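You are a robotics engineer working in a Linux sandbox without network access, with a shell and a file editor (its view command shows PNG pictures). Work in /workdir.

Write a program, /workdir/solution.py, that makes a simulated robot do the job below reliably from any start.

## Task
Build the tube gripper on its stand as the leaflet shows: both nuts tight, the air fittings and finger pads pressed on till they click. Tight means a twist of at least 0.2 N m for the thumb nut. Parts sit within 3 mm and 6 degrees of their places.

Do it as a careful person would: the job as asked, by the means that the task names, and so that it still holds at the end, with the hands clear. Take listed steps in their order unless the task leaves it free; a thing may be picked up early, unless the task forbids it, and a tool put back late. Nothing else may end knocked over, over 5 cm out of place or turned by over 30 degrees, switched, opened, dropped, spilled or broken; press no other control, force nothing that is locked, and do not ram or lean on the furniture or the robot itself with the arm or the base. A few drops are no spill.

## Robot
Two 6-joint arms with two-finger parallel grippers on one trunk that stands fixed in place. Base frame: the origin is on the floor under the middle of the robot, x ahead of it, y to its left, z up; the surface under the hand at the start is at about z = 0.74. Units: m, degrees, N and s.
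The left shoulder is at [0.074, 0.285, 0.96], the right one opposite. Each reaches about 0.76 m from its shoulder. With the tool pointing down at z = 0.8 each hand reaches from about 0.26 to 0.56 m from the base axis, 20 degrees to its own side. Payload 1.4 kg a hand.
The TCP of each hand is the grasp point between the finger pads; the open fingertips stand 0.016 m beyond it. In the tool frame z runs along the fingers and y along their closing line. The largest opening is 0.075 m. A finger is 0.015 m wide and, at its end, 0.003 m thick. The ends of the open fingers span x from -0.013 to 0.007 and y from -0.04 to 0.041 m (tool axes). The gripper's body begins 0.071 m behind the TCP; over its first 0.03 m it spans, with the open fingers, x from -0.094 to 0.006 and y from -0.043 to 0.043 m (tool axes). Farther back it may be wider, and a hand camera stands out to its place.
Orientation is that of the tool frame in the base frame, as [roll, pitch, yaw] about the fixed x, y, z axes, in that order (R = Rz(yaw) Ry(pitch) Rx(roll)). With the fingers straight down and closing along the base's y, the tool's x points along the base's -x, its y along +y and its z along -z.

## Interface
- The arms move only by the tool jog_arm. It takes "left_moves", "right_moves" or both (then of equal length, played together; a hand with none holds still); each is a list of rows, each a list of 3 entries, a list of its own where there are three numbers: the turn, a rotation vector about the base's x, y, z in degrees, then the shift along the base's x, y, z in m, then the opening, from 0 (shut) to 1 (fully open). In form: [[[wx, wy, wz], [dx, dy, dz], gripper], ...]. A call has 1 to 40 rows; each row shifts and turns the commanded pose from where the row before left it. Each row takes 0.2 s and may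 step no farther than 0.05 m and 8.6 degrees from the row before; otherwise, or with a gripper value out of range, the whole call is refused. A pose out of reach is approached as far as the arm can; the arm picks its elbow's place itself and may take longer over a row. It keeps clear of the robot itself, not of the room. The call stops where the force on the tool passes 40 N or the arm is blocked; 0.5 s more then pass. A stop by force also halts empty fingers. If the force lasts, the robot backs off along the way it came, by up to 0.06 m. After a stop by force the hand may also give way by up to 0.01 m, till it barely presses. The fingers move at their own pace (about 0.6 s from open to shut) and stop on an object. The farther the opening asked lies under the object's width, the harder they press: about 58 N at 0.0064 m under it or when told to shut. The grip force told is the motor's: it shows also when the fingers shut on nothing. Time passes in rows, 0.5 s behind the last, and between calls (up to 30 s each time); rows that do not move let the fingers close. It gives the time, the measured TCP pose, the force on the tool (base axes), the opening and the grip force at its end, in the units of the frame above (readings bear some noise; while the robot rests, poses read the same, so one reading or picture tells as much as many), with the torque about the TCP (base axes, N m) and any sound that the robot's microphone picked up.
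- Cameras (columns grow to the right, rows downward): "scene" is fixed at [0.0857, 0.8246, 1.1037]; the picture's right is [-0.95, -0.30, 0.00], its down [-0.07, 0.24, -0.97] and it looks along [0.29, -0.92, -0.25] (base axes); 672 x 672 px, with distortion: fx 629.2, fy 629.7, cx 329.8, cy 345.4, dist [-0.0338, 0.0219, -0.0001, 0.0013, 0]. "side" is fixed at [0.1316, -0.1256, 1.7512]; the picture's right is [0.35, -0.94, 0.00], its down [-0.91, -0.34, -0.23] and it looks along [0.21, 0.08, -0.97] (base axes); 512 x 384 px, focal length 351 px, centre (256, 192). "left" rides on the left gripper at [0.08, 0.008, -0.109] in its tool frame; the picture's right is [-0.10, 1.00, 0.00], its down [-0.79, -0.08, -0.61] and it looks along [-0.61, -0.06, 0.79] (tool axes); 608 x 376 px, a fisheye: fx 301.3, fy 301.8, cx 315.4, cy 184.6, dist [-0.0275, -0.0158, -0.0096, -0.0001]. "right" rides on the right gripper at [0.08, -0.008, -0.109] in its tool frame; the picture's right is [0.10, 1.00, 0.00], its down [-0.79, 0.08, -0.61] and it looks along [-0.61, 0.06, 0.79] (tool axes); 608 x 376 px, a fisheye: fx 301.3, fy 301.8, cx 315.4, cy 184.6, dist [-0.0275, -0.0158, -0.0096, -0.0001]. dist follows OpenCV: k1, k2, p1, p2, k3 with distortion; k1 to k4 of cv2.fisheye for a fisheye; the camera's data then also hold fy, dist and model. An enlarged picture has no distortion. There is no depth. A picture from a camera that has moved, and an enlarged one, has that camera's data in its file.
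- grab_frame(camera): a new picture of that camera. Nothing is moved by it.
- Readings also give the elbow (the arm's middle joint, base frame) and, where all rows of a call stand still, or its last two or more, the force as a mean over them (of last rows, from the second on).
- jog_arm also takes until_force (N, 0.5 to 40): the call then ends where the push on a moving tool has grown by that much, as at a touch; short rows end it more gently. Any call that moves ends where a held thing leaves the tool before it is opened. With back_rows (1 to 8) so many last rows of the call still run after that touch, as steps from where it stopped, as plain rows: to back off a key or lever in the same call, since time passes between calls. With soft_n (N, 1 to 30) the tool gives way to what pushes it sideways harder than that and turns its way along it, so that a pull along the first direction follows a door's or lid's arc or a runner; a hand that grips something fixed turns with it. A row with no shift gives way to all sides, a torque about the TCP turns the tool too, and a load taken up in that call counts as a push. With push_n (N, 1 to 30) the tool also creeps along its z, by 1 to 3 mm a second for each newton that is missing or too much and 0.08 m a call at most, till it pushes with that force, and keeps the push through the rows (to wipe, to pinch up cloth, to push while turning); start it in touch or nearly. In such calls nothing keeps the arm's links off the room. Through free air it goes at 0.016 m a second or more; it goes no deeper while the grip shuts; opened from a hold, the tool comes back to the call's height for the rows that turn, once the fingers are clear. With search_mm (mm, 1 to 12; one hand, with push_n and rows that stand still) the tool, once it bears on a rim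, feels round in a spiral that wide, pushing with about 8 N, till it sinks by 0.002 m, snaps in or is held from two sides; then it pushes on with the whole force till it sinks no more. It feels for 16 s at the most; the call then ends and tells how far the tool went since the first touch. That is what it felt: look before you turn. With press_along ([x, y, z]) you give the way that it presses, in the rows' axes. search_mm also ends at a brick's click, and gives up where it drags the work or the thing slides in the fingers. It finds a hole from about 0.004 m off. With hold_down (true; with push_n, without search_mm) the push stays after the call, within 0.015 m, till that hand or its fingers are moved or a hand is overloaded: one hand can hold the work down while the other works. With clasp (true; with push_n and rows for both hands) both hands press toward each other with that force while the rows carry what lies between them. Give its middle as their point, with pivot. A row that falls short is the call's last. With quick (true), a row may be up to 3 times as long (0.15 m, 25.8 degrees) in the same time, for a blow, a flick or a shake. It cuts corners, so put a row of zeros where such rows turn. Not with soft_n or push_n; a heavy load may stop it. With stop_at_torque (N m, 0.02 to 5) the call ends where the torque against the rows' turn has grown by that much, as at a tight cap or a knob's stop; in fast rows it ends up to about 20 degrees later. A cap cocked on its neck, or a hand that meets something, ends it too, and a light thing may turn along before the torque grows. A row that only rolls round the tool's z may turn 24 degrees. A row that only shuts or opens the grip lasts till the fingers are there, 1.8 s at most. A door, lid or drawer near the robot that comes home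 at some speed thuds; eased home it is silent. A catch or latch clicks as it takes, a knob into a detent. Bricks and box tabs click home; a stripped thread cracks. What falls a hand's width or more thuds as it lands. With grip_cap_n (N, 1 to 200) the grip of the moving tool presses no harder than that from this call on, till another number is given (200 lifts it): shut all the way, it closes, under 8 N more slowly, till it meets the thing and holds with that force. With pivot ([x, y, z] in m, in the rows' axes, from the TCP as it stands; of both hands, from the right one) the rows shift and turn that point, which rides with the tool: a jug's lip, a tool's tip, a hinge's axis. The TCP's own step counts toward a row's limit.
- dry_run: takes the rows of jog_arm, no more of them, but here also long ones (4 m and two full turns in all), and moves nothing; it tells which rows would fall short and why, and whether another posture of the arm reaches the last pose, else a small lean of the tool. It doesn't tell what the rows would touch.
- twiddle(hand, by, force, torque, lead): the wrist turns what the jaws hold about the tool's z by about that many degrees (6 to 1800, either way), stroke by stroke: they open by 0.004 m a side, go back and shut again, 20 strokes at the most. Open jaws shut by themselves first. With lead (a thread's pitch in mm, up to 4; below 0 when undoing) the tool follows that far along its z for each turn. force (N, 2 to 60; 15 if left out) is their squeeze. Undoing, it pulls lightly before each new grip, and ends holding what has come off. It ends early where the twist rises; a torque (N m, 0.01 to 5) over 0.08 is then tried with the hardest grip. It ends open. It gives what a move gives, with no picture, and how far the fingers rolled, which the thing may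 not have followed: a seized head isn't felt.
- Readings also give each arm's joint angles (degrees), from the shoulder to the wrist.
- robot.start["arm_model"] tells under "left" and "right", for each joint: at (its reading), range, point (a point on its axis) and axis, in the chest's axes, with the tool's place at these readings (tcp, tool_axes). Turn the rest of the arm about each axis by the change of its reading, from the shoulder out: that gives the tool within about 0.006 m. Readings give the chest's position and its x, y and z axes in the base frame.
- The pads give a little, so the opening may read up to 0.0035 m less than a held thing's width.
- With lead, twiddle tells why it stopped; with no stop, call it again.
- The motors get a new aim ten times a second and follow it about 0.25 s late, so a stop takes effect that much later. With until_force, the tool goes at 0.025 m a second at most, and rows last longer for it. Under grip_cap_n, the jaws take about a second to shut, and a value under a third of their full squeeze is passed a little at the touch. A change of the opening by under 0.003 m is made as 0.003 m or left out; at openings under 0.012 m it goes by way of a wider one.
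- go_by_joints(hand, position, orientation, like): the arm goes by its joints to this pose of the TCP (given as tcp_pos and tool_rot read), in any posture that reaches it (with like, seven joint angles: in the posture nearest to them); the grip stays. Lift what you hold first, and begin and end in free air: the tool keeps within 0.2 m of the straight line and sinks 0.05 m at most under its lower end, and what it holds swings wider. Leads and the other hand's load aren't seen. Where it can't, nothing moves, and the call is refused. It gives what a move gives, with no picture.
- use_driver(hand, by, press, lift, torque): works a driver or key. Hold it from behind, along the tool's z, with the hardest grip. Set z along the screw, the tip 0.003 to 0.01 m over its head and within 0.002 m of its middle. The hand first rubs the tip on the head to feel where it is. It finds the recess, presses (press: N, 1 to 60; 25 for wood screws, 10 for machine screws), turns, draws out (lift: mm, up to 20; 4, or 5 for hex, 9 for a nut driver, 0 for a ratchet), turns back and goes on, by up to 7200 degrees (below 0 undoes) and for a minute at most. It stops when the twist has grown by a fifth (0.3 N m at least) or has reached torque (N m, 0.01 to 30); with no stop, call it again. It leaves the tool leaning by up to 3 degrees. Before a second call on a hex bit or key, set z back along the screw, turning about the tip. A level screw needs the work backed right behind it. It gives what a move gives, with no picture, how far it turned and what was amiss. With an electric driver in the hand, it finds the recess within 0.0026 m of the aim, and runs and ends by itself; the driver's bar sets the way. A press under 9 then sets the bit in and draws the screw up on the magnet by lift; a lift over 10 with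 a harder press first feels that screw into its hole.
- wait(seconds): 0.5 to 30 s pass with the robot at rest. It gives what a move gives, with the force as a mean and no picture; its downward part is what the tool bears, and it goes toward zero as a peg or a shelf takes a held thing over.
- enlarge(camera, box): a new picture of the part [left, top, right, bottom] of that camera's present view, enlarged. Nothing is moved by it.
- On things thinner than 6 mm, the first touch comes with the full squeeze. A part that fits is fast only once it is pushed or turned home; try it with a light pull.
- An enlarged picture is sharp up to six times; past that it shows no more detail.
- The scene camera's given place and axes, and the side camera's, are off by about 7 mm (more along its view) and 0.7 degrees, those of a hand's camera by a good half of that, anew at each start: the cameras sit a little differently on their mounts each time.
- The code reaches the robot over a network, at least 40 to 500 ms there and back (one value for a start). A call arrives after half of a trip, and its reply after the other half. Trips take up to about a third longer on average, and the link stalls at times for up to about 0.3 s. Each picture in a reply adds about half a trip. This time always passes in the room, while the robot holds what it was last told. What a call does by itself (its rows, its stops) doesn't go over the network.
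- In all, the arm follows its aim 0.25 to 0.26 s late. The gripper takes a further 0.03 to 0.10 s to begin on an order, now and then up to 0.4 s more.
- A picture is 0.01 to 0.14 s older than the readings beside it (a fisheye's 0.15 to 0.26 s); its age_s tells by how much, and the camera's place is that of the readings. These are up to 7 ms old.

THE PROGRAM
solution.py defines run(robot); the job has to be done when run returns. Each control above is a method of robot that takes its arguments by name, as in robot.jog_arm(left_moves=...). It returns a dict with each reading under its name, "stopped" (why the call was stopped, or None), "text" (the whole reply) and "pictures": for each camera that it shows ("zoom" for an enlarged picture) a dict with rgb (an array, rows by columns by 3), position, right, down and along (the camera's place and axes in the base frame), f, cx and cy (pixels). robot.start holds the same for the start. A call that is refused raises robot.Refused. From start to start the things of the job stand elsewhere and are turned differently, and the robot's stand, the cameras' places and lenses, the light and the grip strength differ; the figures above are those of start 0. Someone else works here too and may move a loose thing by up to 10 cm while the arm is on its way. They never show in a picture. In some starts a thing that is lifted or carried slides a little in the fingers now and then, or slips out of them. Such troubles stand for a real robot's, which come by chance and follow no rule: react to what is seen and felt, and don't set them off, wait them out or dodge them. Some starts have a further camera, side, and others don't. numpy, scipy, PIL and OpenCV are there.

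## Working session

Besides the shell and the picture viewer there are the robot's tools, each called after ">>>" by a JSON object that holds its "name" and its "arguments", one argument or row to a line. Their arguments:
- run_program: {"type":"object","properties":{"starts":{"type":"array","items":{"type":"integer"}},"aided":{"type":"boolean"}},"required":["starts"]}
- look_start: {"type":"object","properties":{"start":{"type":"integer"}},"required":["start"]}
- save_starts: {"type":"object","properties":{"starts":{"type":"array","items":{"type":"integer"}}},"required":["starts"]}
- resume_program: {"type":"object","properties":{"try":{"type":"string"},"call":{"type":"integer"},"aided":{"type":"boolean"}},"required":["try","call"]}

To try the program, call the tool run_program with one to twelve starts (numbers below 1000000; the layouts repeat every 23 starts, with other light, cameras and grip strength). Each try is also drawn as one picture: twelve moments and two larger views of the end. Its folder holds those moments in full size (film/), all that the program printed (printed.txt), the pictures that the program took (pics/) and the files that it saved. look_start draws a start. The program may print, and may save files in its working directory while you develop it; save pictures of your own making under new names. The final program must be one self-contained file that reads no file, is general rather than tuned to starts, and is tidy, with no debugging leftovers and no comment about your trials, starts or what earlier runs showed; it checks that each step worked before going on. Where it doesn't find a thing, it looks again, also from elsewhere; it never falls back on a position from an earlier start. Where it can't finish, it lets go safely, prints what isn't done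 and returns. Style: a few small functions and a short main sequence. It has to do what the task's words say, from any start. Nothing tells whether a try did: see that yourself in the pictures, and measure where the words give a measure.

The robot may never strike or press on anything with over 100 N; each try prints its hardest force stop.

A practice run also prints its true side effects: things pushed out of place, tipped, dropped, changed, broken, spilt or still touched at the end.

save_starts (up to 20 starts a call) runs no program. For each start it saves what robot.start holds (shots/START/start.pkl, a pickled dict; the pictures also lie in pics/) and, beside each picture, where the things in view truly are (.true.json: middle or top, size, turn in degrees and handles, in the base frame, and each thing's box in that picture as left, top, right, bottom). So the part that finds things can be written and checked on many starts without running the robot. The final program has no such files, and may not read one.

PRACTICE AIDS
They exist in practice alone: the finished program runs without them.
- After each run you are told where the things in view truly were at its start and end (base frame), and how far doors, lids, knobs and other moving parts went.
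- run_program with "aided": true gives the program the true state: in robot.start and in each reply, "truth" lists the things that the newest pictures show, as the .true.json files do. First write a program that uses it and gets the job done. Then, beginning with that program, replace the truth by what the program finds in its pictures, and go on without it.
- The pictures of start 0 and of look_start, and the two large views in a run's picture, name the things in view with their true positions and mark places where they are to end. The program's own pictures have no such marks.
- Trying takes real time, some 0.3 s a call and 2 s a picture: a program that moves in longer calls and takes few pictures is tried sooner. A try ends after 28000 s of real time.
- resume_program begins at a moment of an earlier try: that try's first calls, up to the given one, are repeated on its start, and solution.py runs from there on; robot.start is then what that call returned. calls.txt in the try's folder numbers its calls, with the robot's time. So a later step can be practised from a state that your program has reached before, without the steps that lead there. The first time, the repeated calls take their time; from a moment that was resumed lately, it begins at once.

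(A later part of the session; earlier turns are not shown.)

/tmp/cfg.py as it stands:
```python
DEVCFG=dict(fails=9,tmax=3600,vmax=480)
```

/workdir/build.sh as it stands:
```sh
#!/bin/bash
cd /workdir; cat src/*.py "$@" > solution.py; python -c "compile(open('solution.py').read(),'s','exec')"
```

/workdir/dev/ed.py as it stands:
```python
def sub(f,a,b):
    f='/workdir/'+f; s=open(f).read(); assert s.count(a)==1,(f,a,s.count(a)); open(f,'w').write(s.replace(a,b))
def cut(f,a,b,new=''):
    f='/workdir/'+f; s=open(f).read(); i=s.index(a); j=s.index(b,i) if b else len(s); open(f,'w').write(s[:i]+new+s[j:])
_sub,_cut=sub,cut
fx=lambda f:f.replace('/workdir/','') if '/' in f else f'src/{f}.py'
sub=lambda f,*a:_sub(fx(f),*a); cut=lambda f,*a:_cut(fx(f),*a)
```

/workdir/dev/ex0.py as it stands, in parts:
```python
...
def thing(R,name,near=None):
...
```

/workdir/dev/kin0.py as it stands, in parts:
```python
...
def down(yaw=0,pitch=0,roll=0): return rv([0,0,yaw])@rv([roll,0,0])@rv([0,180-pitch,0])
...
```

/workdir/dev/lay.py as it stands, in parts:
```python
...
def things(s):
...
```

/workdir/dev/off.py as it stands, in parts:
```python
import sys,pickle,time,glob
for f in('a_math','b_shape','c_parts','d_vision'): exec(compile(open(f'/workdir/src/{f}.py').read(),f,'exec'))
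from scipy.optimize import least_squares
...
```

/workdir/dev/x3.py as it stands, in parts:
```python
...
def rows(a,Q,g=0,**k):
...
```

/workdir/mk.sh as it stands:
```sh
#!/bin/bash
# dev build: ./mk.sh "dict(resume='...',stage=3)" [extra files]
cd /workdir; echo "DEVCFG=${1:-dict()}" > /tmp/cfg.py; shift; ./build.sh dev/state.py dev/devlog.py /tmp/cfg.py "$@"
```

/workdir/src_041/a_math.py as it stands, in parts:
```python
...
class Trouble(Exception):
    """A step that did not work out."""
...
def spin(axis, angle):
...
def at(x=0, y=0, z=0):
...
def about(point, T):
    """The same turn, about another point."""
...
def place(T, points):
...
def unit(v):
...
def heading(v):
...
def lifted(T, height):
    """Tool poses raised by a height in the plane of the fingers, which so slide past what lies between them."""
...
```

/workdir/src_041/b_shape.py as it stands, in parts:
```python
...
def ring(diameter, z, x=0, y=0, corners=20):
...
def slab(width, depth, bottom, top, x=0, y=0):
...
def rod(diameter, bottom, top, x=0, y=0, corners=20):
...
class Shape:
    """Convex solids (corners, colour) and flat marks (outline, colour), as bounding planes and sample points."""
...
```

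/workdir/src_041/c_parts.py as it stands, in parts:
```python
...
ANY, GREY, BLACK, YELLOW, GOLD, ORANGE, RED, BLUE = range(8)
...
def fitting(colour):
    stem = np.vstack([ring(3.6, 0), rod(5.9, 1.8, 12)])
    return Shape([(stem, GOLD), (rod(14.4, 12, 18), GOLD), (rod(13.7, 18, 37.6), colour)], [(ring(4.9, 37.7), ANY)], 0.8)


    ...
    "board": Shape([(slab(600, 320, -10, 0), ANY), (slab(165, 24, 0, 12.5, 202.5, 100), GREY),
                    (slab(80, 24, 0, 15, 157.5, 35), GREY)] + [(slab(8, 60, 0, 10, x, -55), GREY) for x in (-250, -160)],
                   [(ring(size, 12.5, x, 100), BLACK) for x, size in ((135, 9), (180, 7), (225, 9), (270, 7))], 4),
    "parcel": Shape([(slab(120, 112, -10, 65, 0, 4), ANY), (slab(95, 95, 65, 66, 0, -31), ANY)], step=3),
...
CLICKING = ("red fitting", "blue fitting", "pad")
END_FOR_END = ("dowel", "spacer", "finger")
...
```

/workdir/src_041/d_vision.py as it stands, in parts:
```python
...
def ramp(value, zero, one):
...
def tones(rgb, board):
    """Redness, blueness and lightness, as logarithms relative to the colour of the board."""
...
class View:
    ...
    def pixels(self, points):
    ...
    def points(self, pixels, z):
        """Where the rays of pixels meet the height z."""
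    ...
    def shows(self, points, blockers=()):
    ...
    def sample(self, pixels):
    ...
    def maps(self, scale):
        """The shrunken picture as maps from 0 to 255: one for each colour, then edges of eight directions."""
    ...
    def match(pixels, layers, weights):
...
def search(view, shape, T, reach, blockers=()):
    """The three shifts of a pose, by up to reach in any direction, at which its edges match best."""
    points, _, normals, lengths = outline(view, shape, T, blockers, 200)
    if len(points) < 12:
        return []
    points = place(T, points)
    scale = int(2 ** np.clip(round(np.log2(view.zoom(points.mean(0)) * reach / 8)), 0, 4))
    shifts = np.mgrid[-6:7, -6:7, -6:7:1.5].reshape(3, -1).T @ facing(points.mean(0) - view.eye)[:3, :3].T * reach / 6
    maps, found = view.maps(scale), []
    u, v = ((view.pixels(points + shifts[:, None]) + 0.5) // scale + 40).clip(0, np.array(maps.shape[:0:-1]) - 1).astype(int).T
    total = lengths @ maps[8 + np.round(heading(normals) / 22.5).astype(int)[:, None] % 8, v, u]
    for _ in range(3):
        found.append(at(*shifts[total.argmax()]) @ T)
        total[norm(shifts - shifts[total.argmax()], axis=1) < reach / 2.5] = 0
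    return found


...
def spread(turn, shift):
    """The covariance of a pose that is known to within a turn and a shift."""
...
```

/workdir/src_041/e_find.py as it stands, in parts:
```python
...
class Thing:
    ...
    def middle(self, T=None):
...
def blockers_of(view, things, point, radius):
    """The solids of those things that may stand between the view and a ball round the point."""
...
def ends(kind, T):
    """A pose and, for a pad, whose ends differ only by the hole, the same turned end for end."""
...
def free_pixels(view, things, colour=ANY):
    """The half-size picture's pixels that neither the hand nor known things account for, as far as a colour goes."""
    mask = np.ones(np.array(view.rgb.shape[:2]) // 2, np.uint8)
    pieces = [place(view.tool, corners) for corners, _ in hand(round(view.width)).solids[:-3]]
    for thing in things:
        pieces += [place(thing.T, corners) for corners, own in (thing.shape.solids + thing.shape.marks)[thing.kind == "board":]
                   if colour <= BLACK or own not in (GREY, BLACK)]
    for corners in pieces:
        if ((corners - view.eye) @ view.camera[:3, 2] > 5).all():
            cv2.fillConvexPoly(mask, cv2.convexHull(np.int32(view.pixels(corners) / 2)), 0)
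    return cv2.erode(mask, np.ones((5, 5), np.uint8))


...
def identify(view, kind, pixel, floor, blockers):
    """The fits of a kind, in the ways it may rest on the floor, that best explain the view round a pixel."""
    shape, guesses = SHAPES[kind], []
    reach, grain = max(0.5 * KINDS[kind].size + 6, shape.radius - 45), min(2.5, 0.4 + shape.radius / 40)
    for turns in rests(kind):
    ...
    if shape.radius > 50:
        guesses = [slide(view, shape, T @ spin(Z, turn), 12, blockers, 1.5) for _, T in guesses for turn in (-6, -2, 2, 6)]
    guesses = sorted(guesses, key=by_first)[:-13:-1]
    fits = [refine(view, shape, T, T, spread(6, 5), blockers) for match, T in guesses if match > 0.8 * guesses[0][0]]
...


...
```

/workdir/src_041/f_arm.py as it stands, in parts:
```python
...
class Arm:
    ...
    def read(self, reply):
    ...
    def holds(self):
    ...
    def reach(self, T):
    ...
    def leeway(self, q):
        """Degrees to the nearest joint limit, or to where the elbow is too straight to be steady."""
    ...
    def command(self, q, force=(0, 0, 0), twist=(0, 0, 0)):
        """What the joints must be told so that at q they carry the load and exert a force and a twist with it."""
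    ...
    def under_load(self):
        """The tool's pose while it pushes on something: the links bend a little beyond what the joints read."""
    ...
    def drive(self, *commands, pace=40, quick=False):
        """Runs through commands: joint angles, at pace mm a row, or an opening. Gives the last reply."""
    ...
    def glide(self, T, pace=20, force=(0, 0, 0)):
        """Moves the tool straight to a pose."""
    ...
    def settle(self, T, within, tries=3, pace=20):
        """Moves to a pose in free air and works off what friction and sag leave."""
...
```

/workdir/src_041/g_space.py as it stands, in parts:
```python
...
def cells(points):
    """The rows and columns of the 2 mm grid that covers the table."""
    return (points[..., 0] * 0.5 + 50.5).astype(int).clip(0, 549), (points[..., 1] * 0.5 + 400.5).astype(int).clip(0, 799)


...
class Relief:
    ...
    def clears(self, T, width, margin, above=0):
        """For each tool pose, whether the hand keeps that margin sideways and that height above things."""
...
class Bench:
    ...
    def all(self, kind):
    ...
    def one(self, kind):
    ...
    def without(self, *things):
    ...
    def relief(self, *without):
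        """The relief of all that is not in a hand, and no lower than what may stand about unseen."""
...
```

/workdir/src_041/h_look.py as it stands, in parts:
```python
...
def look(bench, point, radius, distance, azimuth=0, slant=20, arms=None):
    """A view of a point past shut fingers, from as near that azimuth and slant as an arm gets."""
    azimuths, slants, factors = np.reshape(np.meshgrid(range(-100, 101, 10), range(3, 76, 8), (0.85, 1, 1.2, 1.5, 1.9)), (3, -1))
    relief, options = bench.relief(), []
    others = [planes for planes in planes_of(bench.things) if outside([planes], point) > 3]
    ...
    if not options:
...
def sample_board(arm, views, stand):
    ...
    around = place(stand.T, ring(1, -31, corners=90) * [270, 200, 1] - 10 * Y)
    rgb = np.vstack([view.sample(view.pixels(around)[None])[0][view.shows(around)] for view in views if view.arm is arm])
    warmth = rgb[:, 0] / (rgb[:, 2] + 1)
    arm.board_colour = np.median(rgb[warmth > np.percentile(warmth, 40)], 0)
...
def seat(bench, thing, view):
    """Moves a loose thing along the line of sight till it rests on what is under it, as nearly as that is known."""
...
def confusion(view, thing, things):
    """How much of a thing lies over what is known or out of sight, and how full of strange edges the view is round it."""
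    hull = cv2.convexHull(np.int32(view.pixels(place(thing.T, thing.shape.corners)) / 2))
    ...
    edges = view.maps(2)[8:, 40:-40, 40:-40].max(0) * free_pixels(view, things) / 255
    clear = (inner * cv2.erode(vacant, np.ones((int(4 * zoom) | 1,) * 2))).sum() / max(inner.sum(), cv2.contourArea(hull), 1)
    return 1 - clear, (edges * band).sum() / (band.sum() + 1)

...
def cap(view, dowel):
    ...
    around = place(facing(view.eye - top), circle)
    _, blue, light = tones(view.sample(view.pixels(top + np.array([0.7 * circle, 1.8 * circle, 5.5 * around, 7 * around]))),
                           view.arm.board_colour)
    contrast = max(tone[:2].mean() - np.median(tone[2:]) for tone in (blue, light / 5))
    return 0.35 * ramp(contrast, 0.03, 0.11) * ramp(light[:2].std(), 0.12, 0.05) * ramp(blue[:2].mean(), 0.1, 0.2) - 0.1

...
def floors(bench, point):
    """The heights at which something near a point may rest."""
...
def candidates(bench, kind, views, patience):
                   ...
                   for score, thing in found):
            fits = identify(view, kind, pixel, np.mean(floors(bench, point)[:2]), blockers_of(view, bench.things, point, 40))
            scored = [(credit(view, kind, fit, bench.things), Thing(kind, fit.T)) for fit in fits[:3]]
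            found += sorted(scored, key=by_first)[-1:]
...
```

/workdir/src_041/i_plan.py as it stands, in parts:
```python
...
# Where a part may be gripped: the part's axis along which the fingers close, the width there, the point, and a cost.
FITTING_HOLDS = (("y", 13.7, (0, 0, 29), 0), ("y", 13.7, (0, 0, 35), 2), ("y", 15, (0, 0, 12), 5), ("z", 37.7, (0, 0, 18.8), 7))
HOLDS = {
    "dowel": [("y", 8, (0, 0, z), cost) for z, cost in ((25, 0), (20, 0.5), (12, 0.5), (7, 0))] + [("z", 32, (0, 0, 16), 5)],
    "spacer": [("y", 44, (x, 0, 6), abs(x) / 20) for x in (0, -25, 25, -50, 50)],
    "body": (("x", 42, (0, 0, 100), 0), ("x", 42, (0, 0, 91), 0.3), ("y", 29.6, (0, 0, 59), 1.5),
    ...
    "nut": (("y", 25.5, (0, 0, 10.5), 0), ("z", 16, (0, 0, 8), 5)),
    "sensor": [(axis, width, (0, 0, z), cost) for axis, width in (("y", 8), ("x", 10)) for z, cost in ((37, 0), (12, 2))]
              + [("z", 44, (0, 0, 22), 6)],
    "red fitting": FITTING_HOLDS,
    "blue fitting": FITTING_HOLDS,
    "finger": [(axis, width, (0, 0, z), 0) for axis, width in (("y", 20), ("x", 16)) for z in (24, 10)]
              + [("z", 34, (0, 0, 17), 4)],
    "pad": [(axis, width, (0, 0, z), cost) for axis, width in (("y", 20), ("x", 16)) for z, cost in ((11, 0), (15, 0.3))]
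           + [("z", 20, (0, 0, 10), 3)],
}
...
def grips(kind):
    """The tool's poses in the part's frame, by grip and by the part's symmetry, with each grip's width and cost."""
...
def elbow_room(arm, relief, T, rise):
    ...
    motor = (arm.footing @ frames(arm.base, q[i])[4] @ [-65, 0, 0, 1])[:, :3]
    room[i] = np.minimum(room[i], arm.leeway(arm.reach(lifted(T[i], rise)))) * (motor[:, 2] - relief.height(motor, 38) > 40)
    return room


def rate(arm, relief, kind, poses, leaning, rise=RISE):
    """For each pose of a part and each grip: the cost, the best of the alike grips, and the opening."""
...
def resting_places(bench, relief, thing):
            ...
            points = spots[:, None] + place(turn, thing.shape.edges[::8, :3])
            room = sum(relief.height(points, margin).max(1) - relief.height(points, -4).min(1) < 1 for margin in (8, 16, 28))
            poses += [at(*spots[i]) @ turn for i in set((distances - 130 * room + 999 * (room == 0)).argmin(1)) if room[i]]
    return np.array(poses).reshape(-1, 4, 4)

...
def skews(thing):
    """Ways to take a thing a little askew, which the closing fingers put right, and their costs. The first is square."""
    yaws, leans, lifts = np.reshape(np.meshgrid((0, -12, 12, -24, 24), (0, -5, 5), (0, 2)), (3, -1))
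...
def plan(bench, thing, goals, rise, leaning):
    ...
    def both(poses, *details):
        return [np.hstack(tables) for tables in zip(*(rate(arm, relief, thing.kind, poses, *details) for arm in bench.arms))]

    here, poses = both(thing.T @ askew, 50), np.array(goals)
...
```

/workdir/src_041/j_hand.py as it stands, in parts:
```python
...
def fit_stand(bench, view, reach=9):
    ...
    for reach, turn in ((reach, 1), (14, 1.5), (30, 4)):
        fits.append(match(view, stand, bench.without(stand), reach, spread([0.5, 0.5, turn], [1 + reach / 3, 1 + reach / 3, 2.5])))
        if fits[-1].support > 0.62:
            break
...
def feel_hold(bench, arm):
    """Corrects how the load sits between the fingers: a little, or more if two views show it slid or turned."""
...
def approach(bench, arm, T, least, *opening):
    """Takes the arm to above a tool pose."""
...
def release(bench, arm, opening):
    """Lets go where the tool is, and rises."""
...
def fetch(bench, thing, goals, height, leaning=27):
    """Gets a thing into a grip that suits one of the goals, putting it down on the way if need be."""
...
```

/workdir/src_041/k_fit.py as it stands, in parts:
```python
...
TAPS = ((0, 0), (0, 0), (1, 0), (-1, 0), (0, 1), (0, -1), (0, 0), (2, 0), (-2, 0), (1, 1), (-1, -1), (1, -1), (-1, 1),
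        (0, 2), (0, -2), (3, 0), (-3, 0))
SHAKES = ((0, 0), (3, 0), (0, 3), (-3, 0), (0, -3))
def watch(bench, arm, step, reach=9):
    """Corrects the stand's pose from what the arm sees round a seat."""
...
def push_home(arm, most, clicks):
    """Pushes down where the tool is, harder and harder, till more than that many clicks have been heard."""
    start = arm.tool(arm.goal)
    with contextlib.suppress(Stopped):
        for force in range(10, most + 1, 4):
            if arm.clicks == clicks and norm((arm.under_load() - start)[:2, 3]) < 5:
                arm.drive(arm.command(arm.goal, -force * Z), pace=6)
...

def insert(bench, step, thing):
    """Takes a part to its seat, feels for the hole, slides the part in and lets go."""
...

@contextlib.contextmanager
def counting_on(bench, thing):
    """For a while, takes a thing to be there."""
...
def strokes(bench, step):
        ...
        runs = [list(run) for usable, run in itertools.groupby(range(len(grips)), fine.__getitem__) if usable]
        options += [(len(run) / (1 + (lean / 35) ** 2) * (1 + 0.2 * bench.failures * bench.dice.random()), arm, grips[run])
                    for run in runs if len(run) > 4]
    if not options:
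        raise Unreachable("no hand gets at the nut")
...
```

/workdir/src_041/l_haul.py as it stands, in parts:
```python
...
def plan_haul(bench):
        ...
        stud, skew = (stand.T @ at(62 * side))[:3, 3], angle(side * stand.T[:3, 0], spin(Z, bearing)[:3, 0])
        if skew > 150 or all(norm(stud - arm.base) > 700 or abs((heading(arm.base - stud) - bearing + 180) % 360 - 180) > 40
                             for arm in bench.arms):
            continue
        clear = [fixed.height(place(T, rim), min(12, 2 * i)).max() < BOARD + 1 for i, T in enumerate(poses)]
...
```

```bash
cd /workdir; cat > /tmp/e.py <<'E'
exec(open('/workdir/dev/ed.py').read())
sub('c_parts','''    return Shape([(stem, GOLD), (rod(14.4, 12, 18), GOLD), (rod(13.7, 18, 37.6), colour)], [(ring(4.9, 37.7), ANY)], 0.8)''',
'''    solids = [(stem, GOLD), (rod(14.4, 12, 18), GOLD), (rod(13.7, 18, 37.6), colour)]
    return Shape(solids, [(ring(4.9, 37.7), ANY)], 0.8)''')
sub('c_parts','''157.5, 35), GREY)] + [(slab(8''','''157.5, 35), GREY)]
                   + [(slab(8''')
sub('d_vision','''    u, v = ((view.pixels(points + shifts[:, None]) + 0.5) // scale + 40).clip(0, np.array(maps.shape[:0:-1]) - 1).astype(int).T
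''','''    pixels = (view.pixels(points + shifts[:, None]) + 0.5) // scale + 40
    u, v = pixels.clip(0, np.array(maps.shape[:0:-1]) - 1).astype(int).T
''')
sub('e_find','''        pieces += [place(thing.T, corners) for corners, own in (thing.shape.solids + thing.shape.marks)[thing.kind == "board":]
                   if colour <= BLACK or own not in (GREY, BLACK)]
''','''        members = (thing.shape.solids + thing.shape.marks)[thing.kind == "board":]
        pieces += [place(thing.T, corners) for corners, own in members if colour <= BLACK or own not in (GREY, BLACK)]
''')
sub('e_find','''blockers, 1.5) for _, T in guesses for turn''','''blockers, 1.5)
                   for _, T in guesses for turn''')
sub('g_space','''    return (points[..., 0] * 0.5 + 50.5).astype(int).clip(0, 549), (points[..., 1] * 0.5 + 400.5).astype(int).clip(0, 799)''',
'''    rows, columns = points[..., 0] * 0.5 + 50.5, points[..., 1] * 0.5 + 400.5
    return rows.astype(int).clip(0, 549), columns.astype(int).clip(0, 799)''')
sub('h_look','''    azimuths, slants, factors = np.reshape(np.meshgrid(range(-100, 101, 10), range(3, 76, 8), (0.85, 1, 1.2, 1.5, 1.9)), (3, -1))
''','''    choices = np.meshgrid(range(-100, 101, 10), range(3, 76, 8), (0.85, 1, 1.2, 1.5, 1.9))
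    azimuths, slants, factors = np.reshape(choices, (3, -1))
''')
sub('h_look','''[view.shows(around)] for view in views if view.arm is arm])''','''[view.shows(around)]
                     for view in views if view.arm is arm])''')
sub('h_look','''How much of a thing lies over what is known or out of sight, and how full of strange edges the view is round it.''','''How much of a thing lies over what is known or out of sight, and how many strange edges there are round it.''')
sub('h_look','''    clear = (inner * cv2.erode(vacant, np.ones((int(4 * zoom) | 1,) * 2))).sum() / max(inner.sum(), cv2.contourArea(hull), 1)
    return 1 - clear, ''','''    clear = (inner * cv2.erode(vacant, np.ones((int(4 * zoom) | 1,) * 2))).sum()
    return 1 - clear / max(inner.sum(), cv2.contourArea(hull), 1), ''')
sub('h_look','''    _, blue, light = tones(view.sample(view.pixels(top + np.array([0.7 * circle, 1.8 * circle, 5.5 * around, 7 * around]))),
                           view.arm.board_colour)
''','''    rings = top + np.array([0.7 * circle, 1.8 * circle, 5.5 * around, 7 * around])
    _, blue, light = tones(view.sample(view.pixels(rings)), view.arm.board_colour)
''')
sub('h_look','''    return 0.35 * ramp(contrast, 0.03, 0.11) * ramp(light[:2].std(), 0.12, 0.05) * ramp(blue[:2].mean(), 0.1, 0.2) - 0.1''',
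'''    even, bluish = ramp(light[:2].std(), 0.12, 0.05), ramp(blue[:2].mean(), 0.1, 0.2)
    return 0.35 * ramp(contrast, 0.03, 0.11) * even * bluish - 0.1''')
sub('h_look','''            fits = identify(view, kind, pixel, np.mean(floors(bench, point)[:2]), blockers_of(view, bench.things, point, 40))
''','''            floor = np.mean(floors(bench, point)[:2])
            fits = identify(view, kind, pixel, floor, blockers_of(view, bench.things, point, 40))
''')
sub('i_plan','''(0, 0, 12), 5), ("z", 37.7''','''(0, 0, 12), 5),
                 ("z", 37.7''')
sub('i_plan','''(7, 0))] + [("z", 32''','''(7, 0))]
             + [("z", 32''')
sub('i_plan','''("x", 10)) for z, cost in ((37, 0), (12, 2))]
              + [("z", 44''','''("x", 10))
               for z, cost in ((37, 0), (12, 2))] + [("z", 44''')
sub('i_plan','''("x", 16)) for z, cost in ((11, 0), (15, 0.3))]
           + [("z", 20''','''("x", 16))
            for z, cost in ((11, 0), (15, 0.3))] + [("z", 20''')
sub('i_plan','''    room[i] = np.minimum(room[i], arm.leeway(arm.reach(lifted(T[i], rise)))) * (motor[:, 2] - relief.height(motor, 38) > 40)
''','''    room[i] = np.minimum(room[i], arm.leeway(arm.reach(lifted(T[i], rise))))
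    room[i] *= motor[:, 2] - relief.height(motor, 38) > 40
''')
sub('i_plan','''            room = sum(relief.height(points, margin).max(1) - relief.height(points, -4).min(1) < 1 for margin in (8, 16, 28))
            poses += [at(*spots[i]) @ turn for i in set((distances - 130 * room + 999 * (room == 0)).argmin(1)) if room[i]]
''','''            floor = relief.height(points, -4).min(1)
            room = sum(relief.height(points, margin).max(1) - floor < 1 for margin in (8, 16, 28))
            nearest = set((distances - 130 * room + 999 * (room == 0)).argmin(1))
            poses += [at(*spots[i]) @ turn for i in nearest if room[i]]
''')
sub('i_plan','''Ways to take a thing a little askew, which the closing fingers put right, and their costs. The first is square.''','''Ways to take a thing, square or a little askew, which the closing fingers put right; and their costs.''')
sub('i_plan','''        return [np.hstack(tables) for tables in zip(*(rate(arm, relief, thing.kind, poses, *details) for arm in bench.arms))]
''','''        ratings = (rate(arm, relief, thing.kind, poses, *details) for arm in bench.arms)
        return [np.hstack(tables) for tables in zip(*ratings)]
''')
sub('j_hand','''        fits.append(match(view, stand, bench.without(stand), reach, spread([0.5, 0.5, turn], [1 + reach / 3, 1 + reach / 3, 2.5])))
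''','''        cov = spread([0.5, 0.5, turn], [1 + reach / 3, 1 + reach / 3, 2.5])
        fits.append(match(view, stand, bench.without(stand), reach, cov))
''')
sub('k_fit','''        options += [(len(run) / (1 + (lean / 35) ** 2) * (1 + 0.2 * bench.failures * bench.dice.random()), arm, grips[run])
                    for run in runs if len(run) > 4]
''','''        options += [(len(run) / (1 + (lean / 35) ** 2) * (1 + 0.2 * bench.failures * bench.dice.random()),
                     arm, grips[run]) for run in runs if len(run) > 4]
''')
sub('l_haul','''        if skew > 150 or all(norm(stud - arm.base) > 700 or abs((heading(arm.base - stud) - bearing + 180) % 360 - 180) > 40
                             for arm in bench.arms):
''','''        homeward = [arm.base - stud for arm in bench.arms if norm(arm.base - stud) <= 700]
        if skew > 150 or all(abs((heading(way) - bearing + 180) % 360 - 180) > 40 for way in homeward):
''')
sub('l_haul','''        with contextlib.suppress(Stopped):
            arm.drive(arm.command(arm.reach(at(*way * (moved @ way + 12)) @ T), pull + (5 + 0.58 * norm(pull)) * Z), pace=12)
''','''        ahead = arm.reach(at(*way * (moved @ way + 12)) @ T)
        with contextlib.suppress(Stopped):
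            arm.drive(arm.command(ahead, pull + (5 + 0.58 * norm(pull)) * Z), pace=12)
''')
s=open('/workdir/src/k_fit.py').read()
a=s.index('def insert(bench'); b=s.index('@contextlib.contextmanager')
s=s[:a]+'''class Seating:
    """A part in a hand, at its seat. Heights and offsets are the part's own, from where it is to end."""

    def __init__(self, stand, step, move, seat):
        self.stand, self.step, self.move, self.seat = stand, step, move, seat
        self.arm, self.thing, self.clicks = move.arm, move.arm.load, move.arm.clicks
        self.slack = 0  # how much higher than thought the rim was felt

    def tool(self, height, offset=(0, 0)):
        return self.stand.T @ at(*offset, height + self.slack) @ self.seat @ inv(self.arm.hold)

    def position(self):
        T = inv(self.stand.T) @ self.arm.under_load() @ self.arm.hold
        return self.thing.middle(T) - self.thing.middle(self.seat) - self.slack * Z

    def push(self, height, offset, force, pace=4):
        """Pushes the part down towards a height, and tells at which it ends."""
        with contextlib.suppress(Stopped):
            self.arm.glide(self.tool(height, offset), pace, -force * Z)
        if not self.arm.holds():
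            raise Trouble(f"the {self.step.kind} slipped out")
        return self.position()[2]


def line_up(bench, seating):
    """Looks again at the part in the fingers and at its seat, from just above it."""
    arm, step = seating.arm, seating.step
    arm.glide(seating.tool(step.entry + 15))
    feel_hold(bench, arm)
    if not bench.relief().clears(seating.tool(step.proud)[None], seating.move.release, 0, -3)[0]:
        raise Trouble(f"the {step.kind} has slid too far in the fingers")
    arm.settle(seating.tool(step.entry + 7), 1.5, 1)
    watch(bench, arm, step, 3)


def find_hole(bench, seating):
    """Taps round the seat with the part till it sinks in. Tells how high it then is, and the offset."""
    arm, step, centre = seating.arm, seating.step, np.zeros(2)
    sight = unit((inv(seating.stand.T) @ seating.tool(0) @ arm.mount - seating.seat)[:3, 3])
    axes = spin(Z, heading(sight))[:2, :2] * [1.2 + 0.6 * norm(sight[:2]) ** 2, 1.2]
    for tap in TAPS:
        offset = centre + axes @ tap
        if not any(tap):
            line_up(bench, seating)
        arm.settle(seating.tool(step.entry + (6 if any(tap) else 3), offset), 0.8)
        height = seating.push(step.entry - 9, offset, step.push)
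        drift = seating.position()[:2] - offset
        if norm(drift) > 5.5:  # it has slid off to one side
            centre -= 3 * unit(drift)
            arm.glide(seating.tool(step.entry + 6, offset + drift))
        elif height < step.entry - 3.5:
            return height, offset
        seating.slack = np.clip(seating.slack + height - step.entry, seating.slack, 6)
    raise Trouble(f"the {step.kind} does not go in")


def slide_in(seating, height, offset):
    """Works a part that has found its hole all the way down."""
    arm, step = seating.arm, seating.step
    for more, shake in zip((3, 4, 5, 6, 6), SHAKES):
        before, height = height, seating.push(step.proud - 2, offset + shake, step.push + more)
        if height < step.proud + (3.5 if height > before - 1 else 1.5):
            break
    if height < -5 and arm.clicks == seating.clicks and step.proud:
        raise Trouble(f"the {step.kind} has gone down beside its place")
    height = seating.push(max(height, 0), offset, step.push, 12)
    if step.kind in CLICKING:
        push_home(arm, 26, seating.clicks)
    elif seating.push(height, offset, 0, 12) + seating.slack > step.entry - 3.5:
        raise Trouble(f"the {step.kind} jams")


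def insert(bench, step, thing):
    """Takes a part to its seat, feels for the hole, slides the part in and lets go."""
    stand = bench.one("stand")
    ways = [np.eye(4)] + [about(thing.shape.middle, spin(Y, 180))] * (step.kind in END_FOR_END)
    spare = 4 * (step.kind == "pad")  # the fingertips must stay well above the finger under a pad
    move = fetch(bench, thing, stand.T @ step.seat @ at(z=-spare) @ np.array(ways), step.entry + 20 + spare)
    seating = Seating(stand, step, move, at(z=spare) @ inv(stand.T) @ move.T)
    approach(bench, move.arm, seating.tool(step.entry), 15)
    watch(bench, move.arm, step)
    bench.touched = True
    slide_in(seating, *find_hole(bench, seating))
    bench.things.remove(thing)
    with counting_on(bench, thing):
        release(bench, move.arm, move.release)


'''+s[b:]
open('/workdir/src/k_fit.py','w').write(s)
E
python /tmp/e.py;  awk 'length>120 {print FILENAME":"FNR":"$0}' src/*.py; sed -n 70,200p dev/devlog.py | cut -c1-200; tail -c 50 src/k_fit.py | od -c | tail -3; for f in src/*.py; do tail -n 2 $f | tr -d '\n' | wc -c; done | tr '\n' ' '
```

```text
def _(g,a):
    e=lag(a); g(a); P('   anchor before',e,'after',lag(a))
@wrap('glide',Arm)
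def _(g,a,T,pace=20,force=(0,0,0)):
    try: return g(a,T,pace,force)
    finally:
        if norm(force): P('    push',np.array(force).round(1),'left',(a.under_load()-T)[:3,3].round(1),'F',R.last[a.side+'_ft_force'],'w %.1f'%a.width)
@wrap('sighted')
def _(g,b,step):
    t=g(b,step)
    if t: snap(LAST[0],[t],'seen_'+t.kind,b.things)
    P('sighted',step.kind,t and gap(b.one('stand').T@step.seat,t.T).round(1)); return t
for _n in('insert','press','screw','recover','survey','haul','set_aside','refind_stand','put_down','pick'):
    @wrap(_n)
    def _(g,b,*a,_n=_n,**k):
        P('-',_n,*[x for x in a if isinstance(x,(int,list,tuple)) and not isinstance(x,(Step,Move))]); return g(b,*a,**k)
class DevStop(BaseException): pass
@wrap('recover')
def _(g,b,*a):
    g(b,*a)
    if a and b.failures>=DEVCFG.get('fails',4): raise DevStop('too many failures')
@wrap('look')
def _(g,*a,**k):
    if R.t>DEVCFG.get('tmax',2600) or NV[0]>DEVCFG.get('vmax',300): raise DevStop('too long')
    return g(*a,**k)
@wrap('push_home')
def _(g,a,*m):
    T=a.under_load(); g(a,*m); P('    push_home moved',(a.under_load()-T)[:3,3].round(1))
@wrap('review')
def _(g,b,v):
    n=b.parts(); g(b,v)
    if v: P('review dropped',[t.kind for t in n if t not in b.things])
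@wrap('spot_parcel')
def _(g,b,v):
    g(b,v); P('parcel',[gap(b.one('board').T,t.T).round() for t in b.all('parcel')])
@wrap('set_aside')
def _(g,b,t,o):
    P('aside',t.kind,len(o)); g(b,t,o)
@wrap('plan_haul')
def _(g,b):
    r=g(b); P('plan_haul now %.1f'%awkwardness(b,b.one('stand').T),'cost %.1f'%r[0],r[1:3],10*len(r[3])-10,[t.kind for t in in_the_way(b,r[3])] if len(r[3]) else ''); return r
def standlog(b): S=b.one('stand').T; P('stand',S[:3,3].round(1),'yaw %.1f tilt %.1f awk %.1f'%(heading(S[:3,0]),angle(S[:3,2],Z),awkwardness(b,S)),[a.offset.round(1).tolist() for a in b.arms])
@wrap('install')
def _(g,b,step):
    check(b,f'step {b.done} {step.kind}'); t=R.t; g(b,step); P('DONE',step.kind,'failures',b.failures,'%.0fs'%(R.t-t))
@wrap('bring_near')
def _(g,b):
    standlog(b); check(b,'surveyed'); g(b); standlog(b)
_run=run
def run(robot):
    global R,BASE,Bench,calibrate,survey,bring_near,STEPS
    R=Log(robot); cfg=DEVCFG
    if cfg.get('resume'): R.start=pickle.load(open('/workdir/shots/0/start.pkl','rb'))
    b=Bench(R); BENCH[0]=b
    try:
        stage=cfg.get('stage',0)
        if cfg.get('resume'):
            BASE=int(cfg['resume'].split('/')[-1][:-4]); restore(b,pickle.load(open(cfg['resume'],'rb')))
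        if stage<1: persist(b,calibrate); standlog(b); check(b,'calibrated')
        if stage<2: persist(b,take_stock)
        if stage<3: bring_near(b)
        for step in STEPS[b.done:cfg.get('until',99)]: install(b,step)
        print('The gripper is built.' if b.done==len(STEPS) else f'dev end at {b.done}')
    except (Trouble,robot.Refused) as e:
        P(traceback.format_exc()[-900:]); print(f'Stopped: {e}. Done {b.done}')
    except DevStop as e:
        print(f'DevStop {e}. Done {b.done}'); return
    except Exception:
        P(traceback.format_exc()); print('CRASH',traceback.format_exc()[-300:]); return
    stow(b); P('END')
0000040   n   o   t       b   e       f   i   t   t   e   d   "   )  \n
0000060  \n  \n
0000062
0 0 0 0 0 0 0 0 0 0 0 0 119 
```

```bash
cd /workdir; ./build.sh; (python dev/mock.py 13 > /tmp/k1 &  python dev/mock.py 18 > /tmp/k2; wait); cat /tmp/k1 /tmp/k2 | cut -c1-420; ./mk.sh "dict(fails=9,tmax=3600,vmax=480)"; rm -rf src_042; cp -r src src_042
```

```text
13 877s cpu116 awk7.9 A:spa l0/0 A:pad l15/15 A:pad r15/15 HAULl(150,160) awk0.0 |dow r30/30 |dow r0/0 |spa l15/15 |bod l52/60> l15/15 |nut r45/0> l45/45 [l84° lean0] |nut r15/15 [l60° lean10] |sen r15/15> l15/15 |sen r30/30 |red l30/0>~ l45/45 |blu r22/15>~ r45/45 |fin r30/30 |fin r30/30 |pad l30/60 |pad l45/45
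18 754s cpu136 awk25.4 A:red l31/30 HAULl(130,190) awk1.2 |dow l45/45 |dow l15/15 |spa l11/0 |bod l30/30> l15/15 |nut l0/0 [l81° lean0] |nut l0/0 [l72° lean0] |sen l45/45 |sen l45/45 |red r45/45 |blu l31/60 |fin r30/30 |fin l15/15 |pad r15/15> l45/45> l15/15 |pad l45/45> l15/15
```

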